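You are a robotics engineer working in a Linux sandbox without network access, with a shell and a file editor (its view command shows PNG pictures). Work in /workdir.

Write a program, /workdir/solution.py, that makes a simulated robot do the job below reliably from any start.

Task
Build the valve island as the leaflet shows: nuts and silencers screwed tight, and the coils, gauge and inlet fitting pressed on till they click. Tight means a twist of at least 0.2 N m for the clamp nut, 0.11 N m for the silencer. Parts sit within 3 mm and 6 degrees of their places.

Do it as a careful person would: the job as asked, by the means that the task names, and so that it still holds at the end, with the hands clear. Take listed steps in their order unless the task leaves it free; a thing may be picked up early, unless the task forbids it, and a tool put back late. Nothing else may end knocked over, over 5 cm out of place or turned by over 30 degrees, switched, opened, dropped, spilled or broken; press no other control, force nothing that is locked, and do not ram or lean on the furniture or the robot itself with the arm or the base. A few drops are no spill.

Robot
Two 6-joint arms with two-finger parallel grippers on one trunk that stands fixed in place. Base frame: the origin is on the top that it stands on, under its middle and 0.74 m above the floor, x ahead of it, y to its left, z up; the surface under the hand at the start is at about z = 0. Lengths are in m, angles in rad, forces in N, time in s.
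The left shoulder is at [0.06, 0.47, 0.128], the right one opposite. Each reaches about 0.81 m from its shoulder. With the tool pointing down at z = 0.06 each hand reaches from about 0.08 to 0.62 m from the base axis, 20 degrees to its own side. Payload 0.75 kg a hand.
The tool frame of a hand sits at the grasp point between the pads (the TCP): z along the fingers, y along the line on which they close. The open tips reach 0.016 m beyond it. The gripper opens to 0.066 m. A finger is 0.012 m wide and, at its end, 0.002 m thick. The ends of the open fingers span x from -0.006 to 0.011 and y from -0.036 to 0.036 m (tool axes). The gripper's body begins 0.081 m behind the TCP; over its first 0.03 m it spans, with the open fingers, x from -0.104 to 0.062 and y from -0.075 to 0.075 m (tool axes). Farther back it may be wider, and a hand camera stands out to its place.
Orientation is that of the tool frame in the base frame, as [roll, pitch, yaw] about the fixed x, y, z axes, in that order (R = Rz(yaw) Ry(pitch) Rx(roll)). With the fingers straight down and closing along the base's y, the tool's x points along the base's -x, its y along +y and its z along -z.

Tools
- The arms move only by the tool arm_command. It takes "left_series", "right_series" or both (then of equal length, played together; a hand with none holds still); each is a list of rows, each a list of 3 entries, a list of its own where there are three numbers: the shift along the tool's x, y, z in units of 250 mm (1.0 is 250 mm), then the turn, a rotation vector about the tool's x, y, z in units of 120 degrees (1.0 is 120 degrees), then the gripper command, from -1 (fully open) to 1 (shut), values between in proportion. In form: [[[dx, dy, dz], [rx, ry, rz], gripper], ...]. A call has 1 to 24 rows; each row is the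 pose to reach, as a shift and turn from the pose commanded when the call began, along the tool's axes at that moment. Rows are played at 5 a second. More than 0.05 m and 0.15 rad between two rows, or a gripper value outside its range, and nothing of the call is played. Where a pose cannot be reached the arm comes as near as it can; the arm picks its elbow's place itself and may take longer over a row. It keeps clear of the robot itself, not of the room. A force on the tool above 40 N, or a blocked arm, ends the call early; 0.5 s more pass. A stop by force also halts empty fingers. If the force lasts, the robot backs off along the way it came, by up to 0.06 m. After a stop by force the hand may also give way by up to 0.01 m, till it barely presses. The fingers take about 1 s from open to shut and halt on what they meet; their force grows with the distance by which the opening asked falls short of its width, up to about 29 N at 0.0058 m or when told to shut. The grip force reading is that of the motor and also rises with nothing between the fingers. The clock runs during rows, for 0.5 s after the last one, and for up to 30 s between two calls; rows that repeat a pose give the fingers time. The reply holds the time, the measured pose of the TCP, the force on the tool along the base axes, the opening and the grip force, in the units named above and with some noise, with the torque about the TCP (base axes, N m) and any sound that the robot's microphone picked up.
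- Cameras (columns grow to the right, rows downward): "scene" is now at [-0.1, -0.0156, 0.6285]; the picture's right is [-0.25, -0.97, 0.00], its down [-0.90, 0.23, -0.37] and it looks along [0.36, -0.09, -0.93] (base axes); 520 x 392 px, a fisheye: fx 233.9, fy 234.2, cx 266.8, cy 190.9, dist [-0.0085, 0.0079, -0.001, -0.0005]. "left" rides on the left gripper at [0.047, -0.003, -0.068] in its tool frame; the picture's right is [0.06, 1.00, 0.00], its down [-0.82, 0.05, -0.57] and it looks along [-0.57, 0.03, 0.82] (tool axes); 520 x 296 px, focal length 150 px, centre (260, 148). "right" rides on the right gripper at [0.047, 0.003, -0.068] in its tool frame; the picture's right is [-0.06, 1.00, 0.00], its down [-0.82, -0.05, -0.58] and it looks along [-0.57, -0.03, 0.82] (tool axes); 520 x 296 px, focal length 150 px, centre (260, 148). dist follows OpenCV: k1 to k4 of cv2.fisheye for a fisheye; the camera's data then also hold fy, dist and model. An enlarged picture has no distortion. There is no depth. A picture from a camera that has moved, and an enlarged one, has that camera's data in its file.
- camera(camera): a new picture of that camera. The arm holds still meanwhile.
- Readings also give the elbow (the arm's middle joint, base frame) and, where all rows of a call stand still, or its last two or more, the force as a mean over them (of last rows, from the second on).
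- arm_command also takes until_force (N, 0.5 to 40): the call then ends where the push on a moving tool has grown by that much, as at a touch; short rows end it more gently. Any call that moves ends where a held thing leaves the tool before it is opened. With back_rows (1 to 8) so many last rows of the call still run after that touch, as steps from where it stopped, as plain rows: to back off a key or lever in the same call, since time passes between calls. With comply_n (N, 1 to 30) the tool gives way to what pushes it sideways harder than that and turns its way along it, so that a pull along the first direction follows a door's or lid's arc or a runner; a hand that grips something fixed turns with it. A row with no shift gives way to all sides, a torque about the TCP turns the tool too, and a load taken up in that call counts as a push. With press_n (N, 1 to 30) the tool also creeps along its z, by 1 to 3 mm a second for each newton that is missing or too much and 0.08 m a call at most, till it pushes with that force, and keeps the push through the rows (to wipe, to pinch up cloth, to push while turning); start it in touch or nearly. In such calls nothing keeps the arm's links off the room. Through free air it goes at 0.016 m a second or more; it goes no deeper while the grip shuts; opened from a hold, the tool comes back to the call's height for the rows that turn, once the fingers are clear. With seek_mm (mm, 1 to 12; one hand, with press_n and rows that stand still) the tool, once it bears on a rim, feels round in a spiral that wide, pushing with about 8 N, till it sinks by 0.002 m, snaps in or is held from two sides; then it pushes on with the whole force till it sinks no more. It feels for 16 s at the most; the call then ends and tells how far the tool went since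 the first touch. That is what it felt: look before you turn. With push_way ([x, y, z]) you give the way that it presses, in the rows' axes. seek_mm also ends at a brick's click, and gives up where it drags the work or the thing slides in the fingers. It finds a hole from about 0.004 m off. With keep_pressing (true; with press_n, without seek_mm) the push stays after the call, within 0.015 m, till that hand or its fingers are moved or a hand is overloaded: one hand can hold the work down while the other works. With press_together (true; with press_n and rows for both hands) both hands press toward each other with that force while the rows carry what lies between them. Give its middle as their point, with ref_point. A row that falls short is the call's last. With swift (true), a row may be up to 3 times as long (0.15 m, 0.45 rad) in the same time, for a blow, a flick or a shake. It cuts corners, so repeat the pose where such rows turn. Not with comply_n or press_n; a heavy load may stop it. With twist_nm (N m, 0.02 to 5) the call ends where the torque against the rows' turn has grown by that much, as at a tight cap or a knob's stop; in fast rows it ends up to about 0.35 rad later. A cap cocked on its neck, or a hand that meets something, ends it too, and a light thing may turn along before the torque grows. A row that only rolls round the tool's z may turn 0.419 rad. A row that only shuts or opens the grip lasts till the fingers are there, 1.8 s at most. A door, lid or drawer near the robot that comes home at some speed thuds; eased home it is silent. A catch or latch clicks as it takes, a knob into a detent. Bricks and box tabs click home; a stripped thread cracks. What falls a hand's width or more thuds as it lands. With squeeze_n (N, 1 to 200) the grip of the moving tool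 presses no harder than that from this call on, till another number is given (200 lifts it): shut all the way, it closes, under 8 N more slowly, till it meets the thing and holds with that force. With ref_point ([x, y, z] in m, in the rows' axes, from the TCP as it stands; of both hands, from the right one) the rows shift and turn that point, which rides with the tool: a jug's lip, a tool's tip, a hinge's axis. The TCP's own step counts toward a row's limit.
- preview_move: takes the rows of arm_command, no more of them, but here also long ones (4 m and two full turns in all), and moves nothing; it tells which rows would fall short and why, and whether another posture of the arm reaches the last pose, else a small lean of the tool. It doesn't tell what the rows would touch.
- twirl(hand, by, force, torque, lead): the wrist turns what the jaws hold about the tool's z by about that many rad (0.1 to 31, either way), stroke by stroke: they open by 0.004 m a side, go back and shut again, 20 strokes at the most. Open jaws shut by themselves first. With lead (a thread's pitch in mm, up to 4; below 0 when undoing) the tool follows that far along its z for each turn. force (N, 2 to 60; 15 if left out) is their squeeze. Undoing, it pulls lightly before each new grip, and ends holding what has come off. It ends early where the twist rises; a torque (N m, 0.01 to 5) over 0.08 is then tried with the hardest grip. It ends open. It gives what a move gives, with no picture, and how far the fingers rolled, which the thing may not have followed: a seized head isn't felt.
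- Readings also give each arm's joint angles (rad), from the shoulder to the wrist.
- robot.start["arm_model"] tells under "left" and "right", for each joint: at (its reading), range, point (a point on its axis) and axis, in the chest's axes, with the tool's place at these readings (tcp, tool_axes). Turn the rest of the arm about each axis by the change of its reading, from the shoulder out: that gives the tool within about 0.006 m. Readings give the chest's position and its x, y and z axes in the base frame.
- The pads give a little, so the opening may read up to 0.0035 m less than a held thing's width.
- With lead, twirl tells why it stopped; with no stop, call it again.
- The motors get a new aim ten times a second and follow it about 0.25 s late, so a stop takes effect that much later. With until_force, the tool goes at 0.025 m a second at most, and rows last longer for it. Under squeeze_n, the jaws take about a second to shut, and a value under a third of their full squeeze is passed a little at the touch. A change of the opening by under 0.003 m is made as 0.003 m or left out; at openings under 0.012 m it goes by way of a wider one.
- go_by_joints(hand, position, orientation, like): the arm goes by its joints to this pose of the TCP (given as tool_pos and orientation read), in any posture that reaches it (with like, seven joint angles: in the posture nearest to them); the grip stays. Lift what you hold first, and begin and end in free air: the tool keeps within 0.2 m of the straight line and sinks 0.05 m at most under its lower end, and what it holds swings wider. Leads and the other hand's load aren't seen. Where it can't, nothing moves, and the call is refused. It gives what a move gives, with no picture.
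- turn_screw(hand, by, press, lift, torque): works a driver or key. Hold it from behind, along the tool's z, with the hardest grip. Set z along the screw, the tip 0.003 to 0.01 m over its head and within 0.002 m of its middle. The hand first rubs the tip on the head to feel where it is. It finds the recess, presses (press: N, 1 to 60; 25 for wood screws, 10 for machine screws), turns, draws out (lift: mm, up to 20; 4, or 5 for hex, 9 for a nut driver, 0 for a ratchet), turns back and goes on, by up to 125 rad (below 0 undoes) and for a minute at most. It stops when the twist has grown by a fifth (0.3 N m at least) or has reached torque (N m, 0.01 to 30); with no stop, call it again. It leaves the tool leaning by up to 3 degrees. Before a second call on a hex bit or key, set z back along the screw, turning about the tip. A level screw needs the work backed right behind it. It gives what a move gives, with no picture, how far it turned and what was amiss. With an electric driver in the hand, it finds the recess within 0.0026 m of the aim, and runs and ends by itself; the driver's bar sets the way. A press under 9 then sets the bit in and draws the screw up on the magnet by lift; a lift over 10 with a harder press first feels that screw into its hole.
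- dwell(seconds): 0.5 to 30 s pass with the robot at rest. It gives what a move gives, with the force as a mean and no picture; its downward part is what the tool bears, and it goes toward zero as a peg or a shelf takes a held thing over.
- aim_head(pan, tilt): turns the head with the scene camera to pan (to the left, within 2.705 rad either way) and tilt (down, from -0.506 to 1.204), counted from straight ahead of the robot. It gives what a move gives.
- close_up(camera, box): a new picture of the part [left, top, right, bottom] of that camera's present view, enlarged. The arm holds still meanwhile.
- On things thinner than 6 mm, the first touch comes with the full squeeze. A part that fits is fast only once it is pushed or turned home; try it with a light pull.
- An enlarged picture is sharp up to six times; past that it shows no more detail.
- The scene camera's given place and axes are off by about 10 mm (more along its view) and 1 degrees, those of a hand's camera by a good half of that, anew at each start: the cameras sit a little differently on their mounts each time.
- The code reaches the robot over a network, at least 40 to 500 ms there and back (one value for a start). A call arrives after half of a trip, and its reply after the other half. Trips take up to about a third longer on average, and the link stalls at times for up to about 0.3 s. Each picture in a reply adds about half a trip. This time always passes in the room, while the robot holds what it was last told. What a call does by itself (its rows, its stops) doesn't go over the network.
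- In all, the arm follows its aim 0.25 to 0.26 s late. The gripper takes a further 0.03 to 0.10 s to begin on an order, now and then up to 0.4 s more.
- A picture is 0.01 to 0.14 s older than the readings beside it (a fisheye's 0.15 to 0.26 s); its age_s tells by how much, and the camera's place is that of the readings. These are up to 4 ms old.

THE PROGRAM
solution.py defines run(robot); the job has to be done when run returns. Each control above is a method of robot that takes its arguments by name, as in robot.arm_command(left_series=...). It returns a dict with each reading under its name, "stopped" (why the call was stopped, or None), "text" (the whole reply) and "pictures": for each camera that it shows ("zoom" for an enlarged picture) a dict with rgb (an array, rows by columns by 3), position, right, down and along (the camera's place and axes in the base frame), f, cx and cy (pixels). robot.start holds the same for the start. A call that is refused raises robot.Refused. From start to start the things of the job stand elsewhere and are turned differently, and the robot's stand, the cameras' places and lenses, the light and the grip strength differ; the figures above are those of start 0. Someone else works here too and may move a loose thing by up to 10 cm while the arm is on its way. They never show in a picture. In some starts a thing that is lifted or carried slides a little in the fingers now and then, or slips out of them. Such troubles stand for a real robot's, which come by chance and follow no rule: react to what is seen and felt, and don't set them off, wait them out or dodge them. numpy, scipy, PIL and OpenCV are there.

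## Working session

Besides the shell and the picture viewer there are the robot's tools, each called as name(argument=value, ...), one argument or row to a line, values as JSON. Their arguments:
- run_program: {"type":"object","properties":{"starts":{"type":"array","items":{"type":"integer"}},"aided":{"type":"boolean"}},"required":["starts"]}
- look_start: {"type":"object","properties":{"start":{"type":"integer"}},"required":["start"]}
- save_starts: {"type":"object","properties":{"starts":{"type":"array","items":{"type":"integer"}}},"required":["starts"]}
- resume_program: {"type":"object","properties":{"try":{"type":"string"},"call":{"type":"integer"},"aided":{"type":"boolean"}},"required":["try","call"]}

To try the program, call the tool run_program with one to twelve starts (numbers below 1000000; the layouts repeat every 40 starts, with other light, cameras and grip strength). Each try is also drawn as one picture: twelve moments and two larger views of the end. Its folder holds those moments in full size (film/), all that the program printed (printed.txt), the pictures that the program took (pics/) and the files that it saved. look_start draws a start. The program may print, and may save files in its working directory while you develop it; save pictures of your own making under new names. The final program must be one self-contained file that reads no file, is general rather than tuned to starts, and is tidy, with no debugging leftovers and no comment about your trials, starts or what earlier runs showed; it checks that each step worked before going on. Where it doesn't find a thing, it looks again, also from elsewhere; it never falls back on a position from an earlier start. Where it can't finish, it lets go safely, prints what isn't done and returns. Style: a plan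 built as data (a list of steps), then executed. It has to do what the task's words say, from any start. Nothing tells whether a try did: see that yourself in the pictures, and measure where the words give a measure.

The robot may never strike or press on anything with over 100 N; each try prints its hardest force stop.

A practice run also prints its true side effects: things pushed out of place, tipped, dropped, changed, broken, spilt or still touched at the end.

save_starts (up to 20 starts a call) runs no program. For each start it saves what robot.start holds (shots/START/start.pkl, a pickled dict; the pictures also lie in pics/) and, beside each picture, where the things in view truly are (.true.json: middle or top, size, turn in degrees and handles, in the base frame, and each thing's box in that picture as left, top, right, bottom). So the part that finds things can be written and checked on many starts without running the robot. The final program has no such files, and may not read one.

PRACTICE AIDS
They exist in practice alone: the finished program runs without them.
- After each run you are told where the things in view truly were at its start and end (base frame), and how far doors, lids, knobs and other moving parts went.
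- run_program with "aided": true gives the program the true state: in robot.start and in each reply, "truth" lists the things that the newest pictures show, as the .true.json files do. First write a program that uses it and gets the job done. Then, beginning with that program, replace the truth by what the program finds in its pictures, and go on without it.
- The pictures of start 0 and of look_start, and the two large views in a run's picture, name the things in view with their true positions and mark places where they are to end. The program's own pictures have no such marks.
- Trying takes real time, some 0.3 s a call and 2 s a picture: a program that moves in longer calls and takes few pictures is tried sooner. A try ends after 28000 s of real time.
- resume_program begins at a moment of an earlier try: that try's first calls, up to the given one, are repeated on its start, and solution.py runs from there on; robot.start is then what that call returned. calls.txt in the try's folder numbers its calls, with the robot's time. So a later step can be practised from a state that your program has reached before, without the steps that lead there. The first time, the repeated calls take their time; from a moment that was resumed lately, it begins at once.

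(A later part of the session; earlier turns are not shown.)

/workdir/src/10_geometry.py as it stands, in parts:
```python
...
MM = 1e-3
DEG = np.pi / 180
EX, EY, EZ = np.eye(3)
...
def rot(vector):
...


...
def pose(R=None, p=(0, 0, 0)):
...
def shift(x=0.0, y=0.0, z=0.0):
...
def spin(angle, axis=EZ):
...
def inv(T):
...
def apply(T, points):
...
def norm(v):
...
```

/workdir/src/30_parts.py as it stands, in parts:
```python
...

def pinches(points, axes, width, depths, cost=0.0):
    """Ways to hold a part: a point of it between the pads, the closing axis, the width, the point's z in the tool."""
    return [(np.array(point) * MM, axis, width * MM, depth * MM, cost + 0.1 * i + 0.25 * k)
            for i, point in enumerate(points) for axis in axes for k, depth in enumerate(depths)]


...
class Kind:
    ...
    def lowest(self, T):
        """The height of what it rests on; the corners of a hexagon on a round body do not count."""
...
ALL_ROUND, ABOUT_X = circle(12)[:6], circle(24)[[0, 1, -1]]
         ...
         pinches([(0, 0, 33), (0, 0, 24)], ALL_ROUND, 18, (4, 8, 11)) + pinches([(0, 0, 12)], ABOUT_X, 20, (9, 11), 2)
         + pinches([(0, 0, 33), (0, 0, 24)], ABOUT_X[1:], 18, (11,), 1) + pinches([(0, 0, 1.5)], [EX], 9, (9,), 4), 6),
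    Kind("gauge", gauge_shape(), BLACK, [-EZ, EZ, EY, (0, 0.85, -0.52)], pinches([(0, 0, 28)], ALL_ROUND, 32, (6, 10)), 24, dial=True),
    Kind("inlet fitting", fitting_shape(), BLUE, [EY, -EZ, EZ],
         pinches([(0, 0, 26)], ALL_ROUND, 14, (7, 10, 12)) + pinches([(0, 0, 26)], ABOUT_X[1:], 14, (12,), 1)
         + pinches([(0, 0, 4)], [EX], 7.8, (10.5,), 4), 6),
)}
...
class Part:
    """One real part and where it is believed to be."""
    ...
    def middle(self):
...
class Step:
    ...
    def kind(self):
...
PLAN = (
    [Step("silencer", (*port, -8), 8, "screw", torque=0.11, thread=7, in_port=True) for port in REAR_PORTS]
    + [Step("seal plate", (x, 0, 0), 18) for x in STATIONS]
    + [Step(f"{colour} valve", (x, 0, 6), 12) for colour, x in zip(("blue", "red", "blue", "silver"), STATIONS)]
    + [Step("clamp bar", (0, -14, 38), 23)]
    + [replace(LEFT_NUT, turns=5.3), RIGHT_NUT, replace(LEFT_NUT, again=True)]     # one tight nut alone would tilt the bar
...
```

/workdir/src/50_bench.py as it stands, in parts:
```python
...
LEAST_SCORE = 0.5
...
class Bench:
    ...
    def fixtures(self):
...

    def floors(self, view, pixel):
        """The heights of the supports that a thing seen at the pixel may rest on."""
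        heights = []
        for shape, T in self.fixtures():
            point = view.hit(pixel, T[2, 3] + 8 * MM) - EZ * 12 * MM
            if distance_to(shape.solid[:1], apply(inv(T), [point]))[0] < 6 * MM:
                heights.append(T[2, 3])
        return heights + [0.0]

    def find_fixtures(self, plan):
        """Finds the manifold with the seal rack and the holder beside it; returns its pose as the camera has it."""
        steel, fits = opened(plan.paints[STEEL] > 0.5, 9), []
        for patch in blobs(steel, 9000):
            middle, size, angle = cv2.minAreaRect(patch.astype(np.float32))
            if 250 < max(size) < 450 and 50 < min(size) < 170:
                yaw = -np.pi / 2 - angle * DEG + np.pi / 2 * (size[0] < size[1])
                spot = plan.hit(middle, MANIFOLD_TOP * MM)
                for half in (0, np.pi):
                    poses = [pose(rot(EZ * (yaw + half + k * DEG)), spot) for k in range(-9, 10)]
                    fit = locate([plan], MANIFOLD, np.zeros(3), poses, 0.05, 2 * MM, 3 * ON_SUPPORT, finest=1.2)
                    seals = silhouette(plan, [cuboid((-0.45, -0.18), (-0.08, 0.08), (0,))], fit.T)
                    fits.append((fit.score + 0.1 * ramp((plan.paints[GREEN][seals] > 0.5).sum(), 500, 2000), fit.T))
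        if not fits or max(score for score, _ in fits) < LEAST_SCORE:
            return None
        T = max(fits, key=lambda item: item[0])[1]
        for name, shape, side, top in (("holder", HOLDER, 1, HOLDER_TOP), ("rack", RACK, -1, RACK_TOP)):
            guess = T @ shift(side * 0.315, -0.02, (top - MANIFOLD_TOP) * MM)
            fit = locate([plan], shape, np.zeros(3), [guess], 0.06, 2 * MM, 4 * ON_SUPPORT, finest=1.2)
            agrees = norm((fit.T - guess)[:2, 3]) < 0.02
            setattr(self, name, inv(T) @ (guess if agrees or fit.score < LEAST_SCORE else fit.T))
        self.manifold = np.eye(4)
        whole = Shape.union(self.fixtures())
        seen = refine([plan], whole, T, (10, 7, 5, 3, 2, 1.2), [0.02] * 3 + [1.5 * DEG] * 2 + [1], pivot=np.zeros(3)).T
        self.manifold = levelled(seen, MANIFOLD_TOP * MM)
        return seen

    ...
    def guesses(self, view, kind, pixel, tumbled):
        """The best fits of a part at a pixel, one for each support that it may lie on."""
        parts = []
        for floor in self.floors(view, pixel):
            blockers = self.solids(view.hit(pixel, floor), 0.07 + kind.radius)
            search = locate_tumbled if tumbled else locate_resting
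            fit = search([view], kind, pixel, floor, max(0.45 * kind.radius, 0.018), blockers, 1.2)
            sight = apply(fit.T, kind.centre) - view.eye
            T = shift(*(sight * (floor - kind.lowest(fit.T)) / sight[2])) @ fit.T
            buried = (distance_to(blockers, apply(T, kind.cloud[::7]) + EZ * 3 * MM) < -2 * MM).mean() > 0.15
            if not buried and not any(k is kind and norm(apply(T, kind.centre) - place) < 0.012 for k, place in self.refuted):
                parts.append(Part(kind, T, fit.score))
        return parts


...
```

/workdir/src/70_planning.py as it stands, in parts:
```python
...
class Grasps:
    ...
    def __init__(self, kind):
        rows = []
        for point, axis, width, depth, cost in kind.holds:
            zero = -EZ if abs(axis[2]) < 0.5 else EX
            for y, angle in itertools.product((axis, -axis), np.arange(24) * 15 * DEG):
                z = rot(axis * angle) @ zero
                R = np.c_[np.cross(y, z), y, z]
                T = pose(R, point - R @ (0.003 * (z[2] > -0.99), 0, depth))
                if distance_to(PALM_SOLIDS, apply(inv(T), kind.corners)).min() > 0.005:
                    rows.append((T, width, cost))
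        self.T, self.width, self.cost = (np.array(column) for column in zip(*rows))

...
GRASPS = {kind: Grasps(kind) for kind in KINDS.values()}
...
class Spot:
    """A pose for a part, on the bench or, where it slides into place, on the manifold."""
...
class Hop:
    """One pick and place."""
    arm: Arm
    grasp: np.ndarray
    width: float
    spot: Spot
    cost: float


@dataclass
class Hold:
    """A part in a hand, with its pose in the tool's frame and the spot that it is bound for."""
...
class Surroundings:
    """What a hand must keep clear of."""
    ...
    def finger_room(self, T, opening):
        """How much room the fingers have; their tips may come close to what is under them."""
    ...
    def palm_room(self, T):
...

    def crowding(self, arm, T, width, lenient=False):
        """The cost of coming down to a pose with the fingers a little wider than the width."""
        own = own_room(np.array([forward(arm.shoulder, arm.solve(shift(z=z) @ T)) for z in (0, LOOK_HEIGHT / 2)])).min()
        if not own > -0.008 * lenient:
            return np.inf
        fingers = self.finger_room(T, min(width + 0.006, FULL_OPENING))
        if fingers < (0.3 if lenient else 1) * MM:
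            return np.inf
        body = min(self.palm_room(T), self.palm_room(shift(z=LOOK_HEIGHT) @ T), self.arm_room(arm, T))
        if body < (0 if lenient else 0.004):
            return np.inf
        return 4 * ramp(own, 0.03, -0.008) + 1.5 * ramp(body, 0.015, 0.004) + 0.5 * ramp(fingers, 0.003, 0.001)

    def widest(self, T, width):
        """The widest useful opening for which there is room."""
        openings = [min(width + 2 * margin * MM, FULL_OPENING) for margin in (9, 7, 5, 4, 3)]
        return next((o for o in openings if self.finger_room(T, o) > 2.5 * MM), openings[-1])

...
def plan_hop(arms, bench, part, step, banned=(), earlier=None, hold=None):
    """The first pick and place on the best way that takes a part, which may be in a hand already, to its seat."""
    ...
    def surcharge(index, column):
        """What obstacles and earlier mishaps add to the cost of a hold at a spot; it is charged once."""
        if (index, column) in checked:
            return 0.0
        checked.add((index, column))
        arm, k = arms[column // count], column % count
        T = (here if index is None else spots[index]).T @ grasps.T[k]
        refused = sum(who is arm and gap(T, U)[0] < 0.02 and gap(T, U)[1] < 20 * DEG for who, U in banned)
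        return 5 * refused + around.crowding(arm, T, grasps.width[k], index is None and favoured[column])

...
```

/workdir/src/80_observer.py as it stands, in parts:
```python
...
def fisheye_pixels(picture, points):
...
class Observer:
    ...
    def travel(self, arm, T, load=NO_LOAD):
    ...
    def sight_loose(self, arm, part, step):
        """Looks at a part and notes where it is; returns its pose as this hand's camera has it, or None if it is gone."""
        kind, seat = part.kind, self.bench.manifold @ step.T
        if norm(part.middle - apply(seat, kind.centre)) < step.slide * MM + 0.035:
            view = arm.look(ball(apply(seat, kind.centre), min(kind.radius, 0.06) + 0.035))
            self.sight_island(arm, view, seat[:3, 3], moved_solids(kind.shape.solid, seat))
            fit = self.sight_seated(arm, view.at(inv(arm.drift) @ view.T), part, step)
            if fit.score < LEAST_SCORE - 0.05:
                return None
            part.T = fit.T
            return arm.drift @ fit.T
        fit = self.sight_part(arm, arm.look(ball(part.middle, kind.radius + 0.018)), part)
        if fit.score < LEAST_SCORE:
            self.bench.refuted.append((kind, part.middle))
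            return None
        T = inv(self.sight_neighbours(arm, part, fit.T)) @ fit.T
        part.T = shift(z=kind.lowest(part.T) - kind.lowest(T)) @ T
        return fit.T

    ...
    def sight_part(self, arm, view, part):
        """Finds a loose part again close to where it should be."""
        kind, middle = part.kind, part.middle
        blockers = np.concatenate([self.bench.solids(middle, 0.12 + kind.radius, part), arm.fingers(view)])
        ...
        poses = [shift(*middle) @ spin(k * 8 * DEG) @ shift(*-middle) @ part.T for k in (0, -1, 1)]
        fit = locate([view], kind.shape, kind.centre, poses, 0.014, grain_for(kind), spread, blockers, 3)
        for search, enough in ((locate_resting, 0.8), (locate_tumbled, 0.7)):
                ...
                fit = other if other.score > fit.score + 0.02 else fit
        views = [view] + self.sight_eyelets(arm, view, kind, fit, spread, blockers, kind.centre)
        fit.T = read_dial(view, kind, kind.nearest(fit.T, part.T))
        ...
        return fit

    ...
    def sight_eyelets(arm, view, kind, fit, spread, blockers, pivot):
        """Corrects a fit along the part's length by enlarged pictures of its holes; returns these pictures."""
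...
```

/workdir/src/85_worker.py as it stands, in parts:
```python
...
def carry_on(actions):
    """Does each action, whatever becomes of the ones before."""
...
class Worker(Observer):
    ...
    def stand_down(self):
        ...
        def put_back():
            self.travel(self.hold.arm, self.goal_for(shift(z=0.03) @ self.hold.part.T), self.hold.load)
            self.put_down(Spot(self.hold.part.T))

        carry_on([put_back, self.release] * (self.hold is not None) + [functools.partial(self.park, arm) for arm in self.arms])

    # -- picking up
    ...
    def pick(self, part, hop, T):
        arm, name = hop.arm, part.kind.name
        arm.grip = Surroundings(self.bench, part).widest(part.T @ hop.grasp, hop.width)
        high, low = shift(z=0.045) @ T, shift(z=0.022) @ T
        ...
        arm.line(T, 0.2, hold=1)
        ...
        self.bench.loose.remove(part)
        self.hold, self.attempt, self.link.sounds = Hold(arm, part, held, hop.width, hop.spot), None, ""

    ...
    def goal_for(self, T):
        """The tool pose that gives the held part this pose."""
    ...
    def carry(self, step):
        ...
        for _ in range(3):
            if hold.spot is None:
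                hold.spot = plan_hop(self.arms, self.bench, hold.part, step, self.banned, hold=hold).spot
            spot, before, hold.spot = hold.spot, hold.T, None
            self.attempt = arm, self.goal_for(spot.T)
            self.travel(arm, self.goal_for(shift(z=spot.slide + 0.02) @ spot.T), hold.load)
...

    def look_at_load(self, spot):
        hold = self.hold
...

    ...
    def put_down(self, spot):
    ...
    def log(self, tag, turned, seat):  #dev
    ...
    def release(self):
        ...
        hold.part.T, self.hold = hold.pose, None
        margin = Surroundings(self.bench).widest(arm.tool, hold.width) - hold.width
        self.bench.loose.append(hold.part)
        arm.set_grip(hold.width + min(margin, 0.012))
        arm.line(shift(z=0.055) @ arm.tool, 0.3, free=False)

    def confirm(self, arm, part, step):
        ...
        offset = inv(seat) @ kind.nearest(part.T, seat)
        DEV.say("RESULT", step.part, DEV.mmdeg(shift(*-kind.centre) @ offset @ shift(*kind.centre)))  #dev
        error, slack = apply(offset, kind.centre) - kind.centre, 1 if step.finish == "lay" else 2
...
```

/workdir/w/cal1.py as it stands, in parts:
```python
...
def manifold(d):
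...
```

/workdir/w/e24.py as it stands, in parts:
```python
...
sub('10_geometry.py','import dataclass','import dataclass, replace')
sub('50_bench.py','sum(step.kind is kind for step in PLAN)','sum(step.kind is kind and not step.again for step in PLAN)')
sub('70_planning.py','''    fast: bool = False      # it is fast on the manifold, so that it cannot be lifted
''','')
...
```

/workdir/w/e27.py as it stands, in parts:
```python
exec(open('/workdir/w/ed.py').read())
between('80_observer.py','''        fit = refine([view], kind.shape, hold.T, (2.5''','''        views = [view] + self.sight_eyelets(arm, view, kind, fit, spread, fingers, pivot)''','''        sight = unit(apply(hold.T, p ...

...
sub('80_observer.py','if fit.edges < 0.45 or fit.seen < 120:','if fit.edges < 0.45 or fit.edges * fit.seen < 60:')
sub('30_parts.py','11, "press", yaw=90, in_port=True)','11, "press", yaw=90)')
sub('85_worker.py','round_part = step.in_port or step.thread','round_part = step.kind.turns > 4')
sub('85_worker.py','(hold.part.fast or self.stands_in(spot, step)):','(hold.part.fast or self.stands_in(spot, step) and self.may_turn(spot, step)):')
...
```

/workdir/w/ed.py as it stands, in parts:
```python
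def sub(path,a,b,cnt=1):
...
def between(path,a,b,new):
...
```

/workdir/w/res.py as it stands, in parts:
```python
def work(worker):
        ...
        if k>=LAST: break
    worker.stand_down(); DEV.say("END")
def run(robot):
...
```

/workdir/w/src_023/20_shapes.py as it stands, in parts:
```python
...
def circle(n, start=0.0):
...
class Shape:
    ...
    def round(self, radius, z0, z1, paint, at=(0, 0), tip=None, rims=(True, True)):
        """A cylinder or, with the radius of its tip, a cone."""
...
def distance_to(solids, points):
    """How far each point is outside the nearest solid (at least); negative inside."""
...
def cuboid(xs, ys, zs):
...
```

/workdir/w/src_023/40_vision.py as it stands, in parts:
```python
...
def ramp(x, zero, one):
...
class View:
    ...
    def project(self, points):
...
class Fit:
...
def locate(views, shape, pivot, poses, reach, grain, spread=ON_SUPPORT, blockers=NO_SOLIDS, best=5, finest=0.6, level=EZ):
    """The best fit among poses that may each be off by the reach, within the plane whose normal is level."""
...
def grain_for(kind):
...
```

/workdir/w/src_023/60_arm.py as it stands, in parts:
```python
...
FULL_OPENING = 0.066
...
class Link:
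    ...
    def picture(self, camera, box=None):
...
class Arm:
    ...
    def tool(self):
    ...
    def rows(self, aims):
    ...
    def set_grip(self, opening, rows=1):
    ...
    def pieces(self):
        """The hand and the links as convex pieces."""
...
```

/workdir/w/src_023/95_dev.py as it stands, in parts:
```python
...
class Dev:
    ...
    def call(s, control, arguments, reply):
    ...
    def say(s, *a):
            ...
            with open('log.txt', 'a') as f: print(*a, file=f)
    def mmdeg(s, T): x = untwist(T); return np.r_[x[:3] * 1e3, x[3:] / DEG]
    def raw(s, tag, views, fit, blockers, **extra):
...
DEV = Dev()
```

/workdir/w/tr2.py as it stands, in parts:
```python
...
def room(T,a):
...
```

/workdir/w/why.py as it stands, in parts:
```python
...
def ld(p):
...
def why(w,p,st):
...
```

```bash
cd /workdir/w; export OMP_NUM_THREADS=1 OPENBLAS_NUM_THREADS=1; cat > t5.py <<'E'
__name__='x'; exec(open('/workdir/w/why.py').read())
w=ld('/workdir/runs/022_start47/st/962.pkl'); b=w.bench
b.installed=[Part(s.kind,s.T) for s in PLAN[:-2] if not s.again]; b.loose=[]; ar=Surroundings(b)
for st,z,d,wd in ((PLAN[-2],28,6,32),(PLAN[-2],28,10,32),(PLAN[-1],26,7,14),(PLAN[-1],26,12,14)):
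    print(st.part,d)
    for a in range(0,360,15):
        T=b.manifold@shift(*np.multiply(st.seat,MM))@spin(a*DEG)@shift(z=z*MM)@pose(rot(EX*np.pi))@shift(z=-d*MM)
        print('%d:%.0f/%.0f'%(a,min(ar.finger_room(T,(wd+6)*MM)/MM,99),min(ar.palm_room(T),ar.palm_room(shift(z=.06)@T))/MM),end=' ')
    print()
E
python3 t5.py; grep -n -A22 "^def hand_pieces" ../src/20_shapes.py; grep -n "PALM" ../src/20_shapes.py
```

```text
gauge 6
0:-4/28 15:-5/28 30:-5/28 45:-3/28 60:-8/29 75:-10/29 90:-9/29 105:-9/29 120:-10/31 135:-6/36 150:-5/36 165:-5/36 180:-4/37 195:-5/37 210:-2/37 225:0/37 240:-8/36 255:-10/29 270:-9/29 285:-9/29 300:-10/29 315:-7/29 330:-2/29 345:-5/29 
gauge 10
0:-3/32 15:-4/32 30:-4/32 45:-1/32 60:-7/32 75:-9/33 90:-8/33 105:-8/33 120:-9/33 135:-5/40 150:-4/40 165:-4/40 180:-3/41 195:-3/41 210:-1/41 225:2/41 240:-6/39 255:-9/33 270:-8/33 285:-8/33 300:-9/33 315:-6/33 330:-1/33 345:-3/33 
inlet fitting 7
0:4/37 15:3/36 30:0/36 45:-4/36 60:-4/31 75:-1/29 90:-1/29 105:-3/29 120:-4/29 135:0/28 150:1/28 165:3/28 180:4/28 195:3/29 210:1/29 225:-4/29 240:-4/29 255:-1/29 270:-1/29 285:-3/29 300:-5/36 315:0/37 330:1/37 345:3/37 
inlet fitting 12
0:6/42 15:5/41 30:2/41 45:-2/41 60:-2/34 75:1/34 90:1/34 105:-2/34 120:-2/33 135:2/33 150:2/33 165:5/33 180:6/33 195:5/33 210:2/34 225:-2/34 240:-2/34 255:1/34 270:1/34 285:-2/34 300:-3/39 315:2/42 330:3/42 345:5/42 
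226:def hand_pieces(opening):
227-    return [corners * MM for corners in mirrored(FINGER + EY * opening / 2 / MM) + PALM]
228-
229-
230-def hand_corners(opening):
231-    return np.vstack(hand_pieces(opening))
232-
233-
234-def finger_edges(opening):
235-    """The three edges of each fingertip that its own camera sees well."""
236-    shape, n = Shape(1.5), unit(EX - EZ)
237-    for side in (-1, 1):
238-        y, flip = opening / 2 / MM, np.array([1, side, 1])
239-        for a, b in (((8.6, y, 15.3), (-1, y, 15.3)), ((-1, y, 15.3), (-21.2, y + 5.6, -40)),
240-                     ((8.6, y + 2.1, 15.3), (15.8, y + 17.2, -20))):
241-            shape.line(a * flip, b * flip, n, n, BLACK)
242-    return shape
243-
216:PALM = [cuboid((-25, 28), (-76, 76), (-104, -78)), cuboid((-35, 35), (-35, 35), (-230, -100)),
219:PALM_SOLIDS = np.concatenate([Shape().hull(corners).solid for corners in PALM])
227:    return [corners * MM for corners in mirrored(FINGER + EY * opening / 2 / MM) + PALM]
```

```bash
cd /workdir; export OMP_NUM_THREADS=1 OPENBLAS_NUM_THREADS=1; cat > w/e28.py <<'E'
exec(open('/workdir/w/ed.py').read())
sub('50_bench.py','''            agrees = norm((fit.T - guess)[:2, 3]) < 0.02
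            setattr(self, name, inv(T) @ (guess if agrees or fit.score < LEAST_SCORE else fit.T))
''','''            moved = norm((fit.T - guess)[:2, 3]) > 0.02 and abs((fit.T - guess)[2, 3]) < 6 * MM and fit.score > LEAST_SCORE + 0.1
            setattr(self, name, inv(T) @ (fit.T if moved else guess))
''')
sub('30_parts.py','''def pinches(points, axes, width, depths, cost=0.0):
    """Ways to hold a part: a point of it between the pads, the closing axis, the width, the point's z in the tool."""
    return [(np.array(point) * MM, axis, width * MM, depth * MM, cost + 0.1 * i + 0.25 * k)
''','''def pinches(points, axes, width, depths, cost=0.0, slants=range(0, 360, 15)):
    """Ways to hold a part: a point of it between the pads, the closing axis, the width, the point's z in the tool."""
    return [(np.array(point) * MM, axis, width * MM, depth * MM, cost + 0.1 * i + 0.25 * k, np.multiply(slants, DEG))
''')
sub('30_parts.py','''(0, 0.85, -0.52)], pinches([(0, 0, 28)], ALL_ROUND, 32, (6, 10)), 24, dial=True),''','''(0, 0.85, -0.52)],
         pinches([(0, 0, 28)], ALL_ROUND, 32, (6, 10)) + pinches([(0, 0, 28)], circle(36)[:18], 32, (11, 14), 0.3, [0])
         + pinches([(0, 0, 18)], [EZ], 36, (11,), 6), 24, dial=True),''')
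sub('30_parts.py','''+ pinches([(0, 0, 1.5)], [EX], 9, (9,), 4), 6),''','''+ pinches([(0, 0, 1.5)], [EX], 9, (9,), 4)
         + pinches([(0, 0, 23.7)], [EZ], 47.5, (11,), 6), 6),''')
sub('30_parts.py','''         + pinches([(0, 0, 4)], [EX], 7.8, (10.5,), 4), 6),''','''         + pinches([(0, 0, 26)], circle(24)[:12], 14, (9, 12), 0.2, [0])
         + pinches([(0, 0, 4)], [EX], 7.8, (10.5,), 4) + pinches([(0, 0, 16.6)], [EZ], 33, (11.5,), 6), 6),''')
sub('70_planning.py','''for point, axis, width, depth, cost in kind.holds:''','''for point, axis, width, depth, cost, slants in kind.holds:''')
sub('70_planning.py','''(axis, -axis), np.arange(24) * 15 * DEG):''','''(axis, -axis), slants):''')
sub('70_planning.py','''    def crowding(self, arm, T, width, lenient=False):
        """The cost of coming down to a pose with the fingers a little wider than the width."""''','''    def crowding(self, arm, T, opening, lenient=False):
        """The cost of coming down to a pose with the fingers open so far."""''')
sub('70_planning.py','self.finger_room(T, min(width + 0.006, FULL_OPENING))','self.finger_room(T, min(opening, FULL_OPENING))')
sub('70_planning.py','''        return 5 * refused + around.crowding(arm, T, grasps.width[k], index is None and favoured[column])''','''        opening = grasps.width[k] + (3 if index is not None and index < seats else 6) * MM
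        return 5 * refused + around.crowding(arm, T, opening, index is None and favoured[column])''')
sub('70_planning.py','''    def widest(self, T, width):
        """The widest useful opening for which there is room."""
        openings = [min(width + 2 * margin * MM, FULL_OPENING) for margin in (9, 7, 5, 4, 3)]''','''    def widest(self, T, width, margins):
        """The widest opening, of those with these margins (mm) to either side, for which there is room."""
        openings = [min(width + 2 * margin * MM, FULL_OPENING) for margin in margins]''')
sub('70_planning.py','0.5 * ramp(fingers, 0.003, 0.001)','1.0 * ramp(fingers, 0.004, 0.001)')
sub('85_worker.py','widest(part.T @ hop.grasp, hop.width)','widest(part.T @ hop.grasp, hop.width, (9, 7, 5, 4, 3))')
sub('85_worker.py','''        margin = Surroundings(self.bench).widest(arm.tool, hold.width) - hold.width
        self.bench.loose.append(hold.part)
        arm.set_grip(hold.width + min(margin, 0.012))
''','''        opening = Surroundings(self.bench).widest(arm.tool, hold.width, (6, 4, 3, 2))
        self.bench.loose.append(hold.part)
        arm.set_grip(opening)
''')
E
python3 w/e28.py; ./b.sh; cd w;  cat > t5.py <<'E'
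__name__='x'; exec(open('/workdir/w/why.py').read())
print({k.name:len(g.T) for k,g in GRASPS.items()})
for run,n,name in (('022_start40',140,'silencer'),('022_start47',962,'gauge'),('022_start74',845,'gauge'),('022_start47',962,'inlet fitting')):
    w=ld(f'/workdir/runs/{run}/st/{n}.pkl'); b=w.bench; b.holder=shift(.315,-.02,-.014); st=next(s for s in PLAN if s.part==name)
    if name!='silencer': b.installed=[Part(s.kind,s.T) for s in PLAN[:-2] if not s.again]; b.loose=[p for p in b.loose if p.kind.name in('gauge','inlet fitting')]
    for p in b.loose:
        if p.kind is st.kind: why(w,p,st)
E
python3 t5.py
```

```text
2636 solution.py
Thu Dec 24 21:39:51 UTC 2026
{'blue valve': 576, 'red valve': 576, 'silver valve': 576, 'seal plate': 576, 'clamp bar': 384, 'clamp nut': 576, 'coil': 384, 'silencer': 2304, 'gauge': 696, 'inlet fitting': 1104}
silencer [ 223.5  -430.81    8.42  -84.13   38.65  -39.22] mid [ 241.64 -415.48    8.35] score 0.58 reachable [ 0 82]
  right ok own/fingers/body [np.int64(62), np.int64(37), np.int64(63)] all 24
[[29.6 11.1 54.7 15.2 75.   2.3]
 [19.5  8.1 41.6  0.2 90.   1.2]
 [19.5  7.3 41.6  0.2 90.   1. ]]
[140 0s] hop silencer right cost 21.16 legs 3 slant 90.0 checked 495 [ 223.5  -430.81    8.42  -84.13   38.65  -39.22] -> [ 99.43   1.88   9.53 -52.82  90.62 -91.06]
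  plan right 21.162011206150055 7.480050802230835
gauge [365.46 -96.1   14.96 -33.36  82.02 -30.73] mid [383.82 -95.19  15.87] score 0.68 reachable [ 4 36]
  left ok own/fingers/body [np.int64(4), np.int64(2), np.int64(0)] all 0
[[267.9   3.1  -1.6  30.1  90.    4.2]
 [267.1   3.1  -1.6  30.1  90.    4.2]
 [260.2   0.2 -13.   45.1  90.    4.5]]
  right ok own/fingers/body [np.int64(36), np.int64(33), np.int64(22)] all 22
[[342.3  46.   65.4  27.2  60.    1.7]
 [340.5  43.2  61.8  27.2  60.    1.5]
 [338.1  47.   59.7  27.2  60.    1.8]]
[962 0s] hop gauge right cost 15.09 legs 2 slant 60.0 checked 270 [365.46 -96.1   14.96 -33.36  82.02 -30.73] -> [100.   -60.    -0.     0.     0.   108.58]
  plan right 15.092856168746948 1.4627573490142822
gauge [  93.97 -300.44   36.71 -179.7     8.76   -0.75] mid [  94.13 -300.42   18.31] score 0.70 reachable [ 0 71]
  right ok own/fingers/body [np.int64(46), np.int64(71), np.int64(58)] all 43
[[ 47.8  26.2  50.5  29.9 150.    0.8]
 [ 40.7  17.2  47.9  29.7 150.    1.8]
 [ 35.6  22.6  47.2  30.1 150.    1.5]]
[845 0s] hop gauge right cost 26.22 legs 3 slant 135.0 checked 584 [  93.97 -300.44   36.71 -179.7     8.76   -0.75] -> [ 105.93 -100.8    15.97  -52.38  -90.73   90.73]
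  plan right 26.220332980155945 2.9039199352264404
inlet fitting [ 160.58 -306.5     7.66   12.11  108.48  -97.51] mid [ 165.72 -322.28    7.34] score 0.65 reachable [ 0 56]
  right ok own/fingers/body [np.int64(34), np.int64(52), np.int64(52)] all 30
[[  39.3 1000.    52.6   28.9  120.     2.7]
 [  36.5 1000.    64.2   15.    90.     3.3]
 [  36.5 1000.    48.6   28.9  120.     2.9]]
[962 0s] hop inlet fitting right cost 23.47 legs 3 slant 120.0 checked 285 [ 160.58 -306.5     7.66   12.11  108.48  -97.51] -> [171.7  -65.62   7.36   0.71 104.56 -90.19]
  plan right 23.466807961463928 1.8253164291381836
```

```bash
cd /workdir; export OMP_NUM_THREADS=1 OPENBLAS_NUM_THREADS=1; cat > w/e29.py <<'E'
exec(open('/workdir/w/ed.py').read())
between('50_bench.py','    def floors(self','    def find_fixtures','''    def floors(self, place_at):
        """The heights of the tops that a thing may rest on; place_at tells where it is if it is at a given height."""
        tops, heights = self.fixtures() + [(p.kind.shape, self.manifold @ p.T) for p in self.installed if p.kind.turns <= 2], {0.0}
        for shape, T in tops:
            height = apply(T, shape.pieces[0])[:, 2].max()
            if distance_to(shape.solid[:1], apply(inv(T), [place_at(height + 8 * MM) - EZ * 12 * MM]))[0] < 8 * MM:
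                heights.add(round(height, 3))
        return sorted(heights, reverse=True)

    def floors_for(self, part):
        """The heights that a part may rest at, with the believed one first unless that is in the air."""
        floors, believed = self.floors(lambda z: np.r_[part.middle[:2], z]), part.kind.lowest(part.T)
        return [believed] * bool(believed < floors[0] + 0.025) + [floor for floor in floors if abs(floor - believed) > 5 * MM]

''')
sub('50_bench.py','for floor in self.floors(view, pixel):','for floor in self.floors(functools.partial(view.hit, pixel)):')
sub('80_observer.py','''        part.T = shift(z=kind.lowest(part.T) - kind.lowest(T)) @ T
''','''        part.T = shift(z=min(np.subtract(self.bench.floors_for(part), kind.lowest(T)), key=abs)) @ T
''')
between('80_observer.py','''        fit = locate([view], kind.shape, kind.centre, poses, 0.014, grain_for(kind), spread, blockers, 3)''','''        views = [view] + self.sight_eyelets(arm, view, kind, fit, spread, blockers, kind.centre)''','''        floors = self.bench.floors_for(part)

        def grounded(fit):
            return fit if np.abs(np.subtract(floors, kind.lowest(fit.T))).min() < 0.014 else Fit(part.T, 0.0)

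        fit = grounded(locate([view], kind.shape, kind.centre, poses, 0.014, grain_for(kind), spread, blockers, 3))
        for (search, enough), floor in itertools.product(((locate_resting, 0.8), (locate_tumbled, 0.7)), floors):
            if fit.score < (enough if floor == floors[0] else 0.6) and (search is locate_resting or fit.score > 0.3):
                pixel = view.project(middle + EZ * (floor - kind.lowest(part.T)))
                other = grounded(search([view], kind, pixel, floor, 0.02, blockers))
                fit = other if other.score > fit.score + 0.02 else fit
''')
sub('70_planning.py','''    spot: Spot

    @property
    def load''','''    spot: Spot
    origin: np.ndarray      # the tool's pose when it took hold

    @property
    def load''')
sub('85_worker.py','Hold(arm, part, held, hop.width, hop.spot)','Hold(arm, part, held, hop.width, hop.spot, arm.tool)')
sub('85_worker.py','''            if hold.spot is None:
                hold.spot = plan_hop(self.arms, self.bench, hold.part, step, self.banned, hold=hold).spot
            spot, before, hold.spot = hold.spot, hold.T, None
''','''            spot, before, hold.spot = hold.spot or self.next_spot(step), hold.T, None
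''')
sub('85_worker.py','''    def look_at_load(self''','''    def next_spot(self, step):
        """Where to take the held part; back to where it came from if nothing can be done with this hold."""
        hold = self.hold
        try:
            return plan_hop(self.arms, self.bench, hold.part, step, self.banned, hold=hold).spot
        except Setback:
            self.banned.append((hold.arm, hold.origin))
            return self.former_spot()

    def former_spot(self):
        hold, kind = self.hold, self.hold.part.kind
        T = hold.origin @ hold.T
        return Spot(shift(z=max(kind.lowest(hold.part.T) - kind.lowest(T), 0)) @ T)

    def look_at_load(self''')
sub('85_worker.py','''            self.travel(self.hold.arm, self.goal_for(shift(z=0.03) @ self.hold.part.T), self.hold.load)
            self.put_down(Spot(self.hold.part.T))

        carry_on([put_back, self.release] * (self.hold is not None) + [functools.partial(self.park, arm) for arm in self.arms])
''','''            if not self.hold.part.fast:
                self.travel(self.hold.arm, self.goal_for(shift(z=0.03) @ self.former_spot().T), self.hold.load)
                self.put_down(self.former_spot())

        carry_on([put_back, self.release] * (self.hold is not None) + [functools.partial(self.park, arm) for arm in self.arms])
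''')
sub('85_worker.py','''        DEV.say("RESULT", step.part, DEV.mmdeg(shift(*-kind.centre) @ offset @ shift(*kind.centre)))  #dev''','''        DEV.say("RESULT", step.part, DEV.mmdeg(shift(*-kind.centre) @ offset @ shift(*kind.centre)), DEV.true(part.kind.name, part.middle))  #dev''')
sub('95_dev.py','''    def mmdeg(s''','''    def true(s, name, near):
        c = [t for t in (s.truth.get('things', []) if isinstance(s.truth, dict) else s.truth) if name in t['name'] and norm(np.subtract(t['centre'], near)) < .05]
        if not c: return ''
        t = min(c, key=lambda t: norm(np.subtract(t['centre'], near))); return 'TRUE %s y%d t%d' % (np.round(np.multiply(t['centre'], 1e3)).astype(int), t['yaw'], t['tilt'])
    def mmdeg(s''')
E
python3 w/e29.py; cat >> w/res.py <<'E'
def verdict(w):
    M=w.bench.manifold; whole=w.link.picture("scene"); seen={}
    for x in (-.14,-.07,0,.07,.14):
        uv=fisheye_pixels(whole,apply(inv(w.head_correction)@M,cuboid((x-.035,x+.035),(-.035,.035),(0,.05))))
        r=w.link.call("close_up",camera="scene",box=[float(v) for v in (*uv.min(0),*uv.max(0))]); T=r.get('truth') or []
        for t in (T.get('things',[]) if isinstance(T,dict) else T): seen[(t['name'],*t['centre'])]=t
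    if not seen: return
    yaw=90*round(np.arctan2(M[1,0],M[0,0])/DEG/90); R=rot(EZ*yaw*DEG); rows=[]
    for s in PLAN:
        if s.again: continue
        c=R@apply(s.T,s.kind.centre); L=[t for t in seen.values() if s.part in t['name'] and norm(np.subtract(t['centre'],c+M[:3,3]))<.025]
        rows.append((s,c,min(L,key=lambda t:norm(np.subtract(t['centre'],c+M[:3,3]))) if L else None))
    o=np.median([np.subtract(t['centre'],c) for s,c,t in rows if t],0); o[2]=.032; out=[]; worst=[0,0]
    for s,c,t in rows:
        if not t: out.append(s.part+':?'); continue
        e=(np.subtract(t['centre'],c)-o)*1e3; per=360/(1 if s.kind.dial else s.kind.turns); a=(t['yaw']-yaw-s.yaw+per/2)%per-per/2
        if s.thread: a=0
        if norm(e)>1.9 or abs(a)>3 or t['tilt']>3 and t['tilt']<177 or s.finish=='press' and s.kind.turns>4: out.append(f"{s.part}:{np.round(e).astype(int)} y{a:.0f} t{t['tilt']}")
    DEV.say("VERDICT",'; '.join(out))
E
sed -i 's/worker.stand_down(); DEV.say("END")/worker.stand_down(); DEV.say("END"); verdict(worker)/' w/res.py; ./b.sh; cd w; python3 t5.py | grep plan; cat > st.sh <<'E'
#!/bin/bash
# st.sh RUN : setbacks and verdicts
for d in /workdir/runs/$1*; do echo "== ${d##*/} $(grep saved $d/log.txt | tail -1 | cut -c1-50)"; grep -E "STEP|SETBACK|FAILED|CRASH|VERDICT|carry_on" $d/log.txt | awk '/STEP/{s=$4;next}{$2="";print "  s" s, $0}' | sed 's/  */ /g; s/\[ /[/g; s/SETBACK //; s/; the commanded.*//; s/stopped in row//' | cut -c1-${2:-150} | uniq -f2 -c | sed 's/^ *1 / /; s/^ \+/ /'; done
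E
chmod +x st.sh
```

```text
2684 solution.py
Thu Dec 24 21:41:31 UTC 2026
  plan right 21.162011206150055 6.140618085861206
  plan right 15.092856168746948 1.4737424850463867
  plan right 26.220332980155945 2.648205280303955
  plan right 23.466807961463928 1.7951176166534424
```

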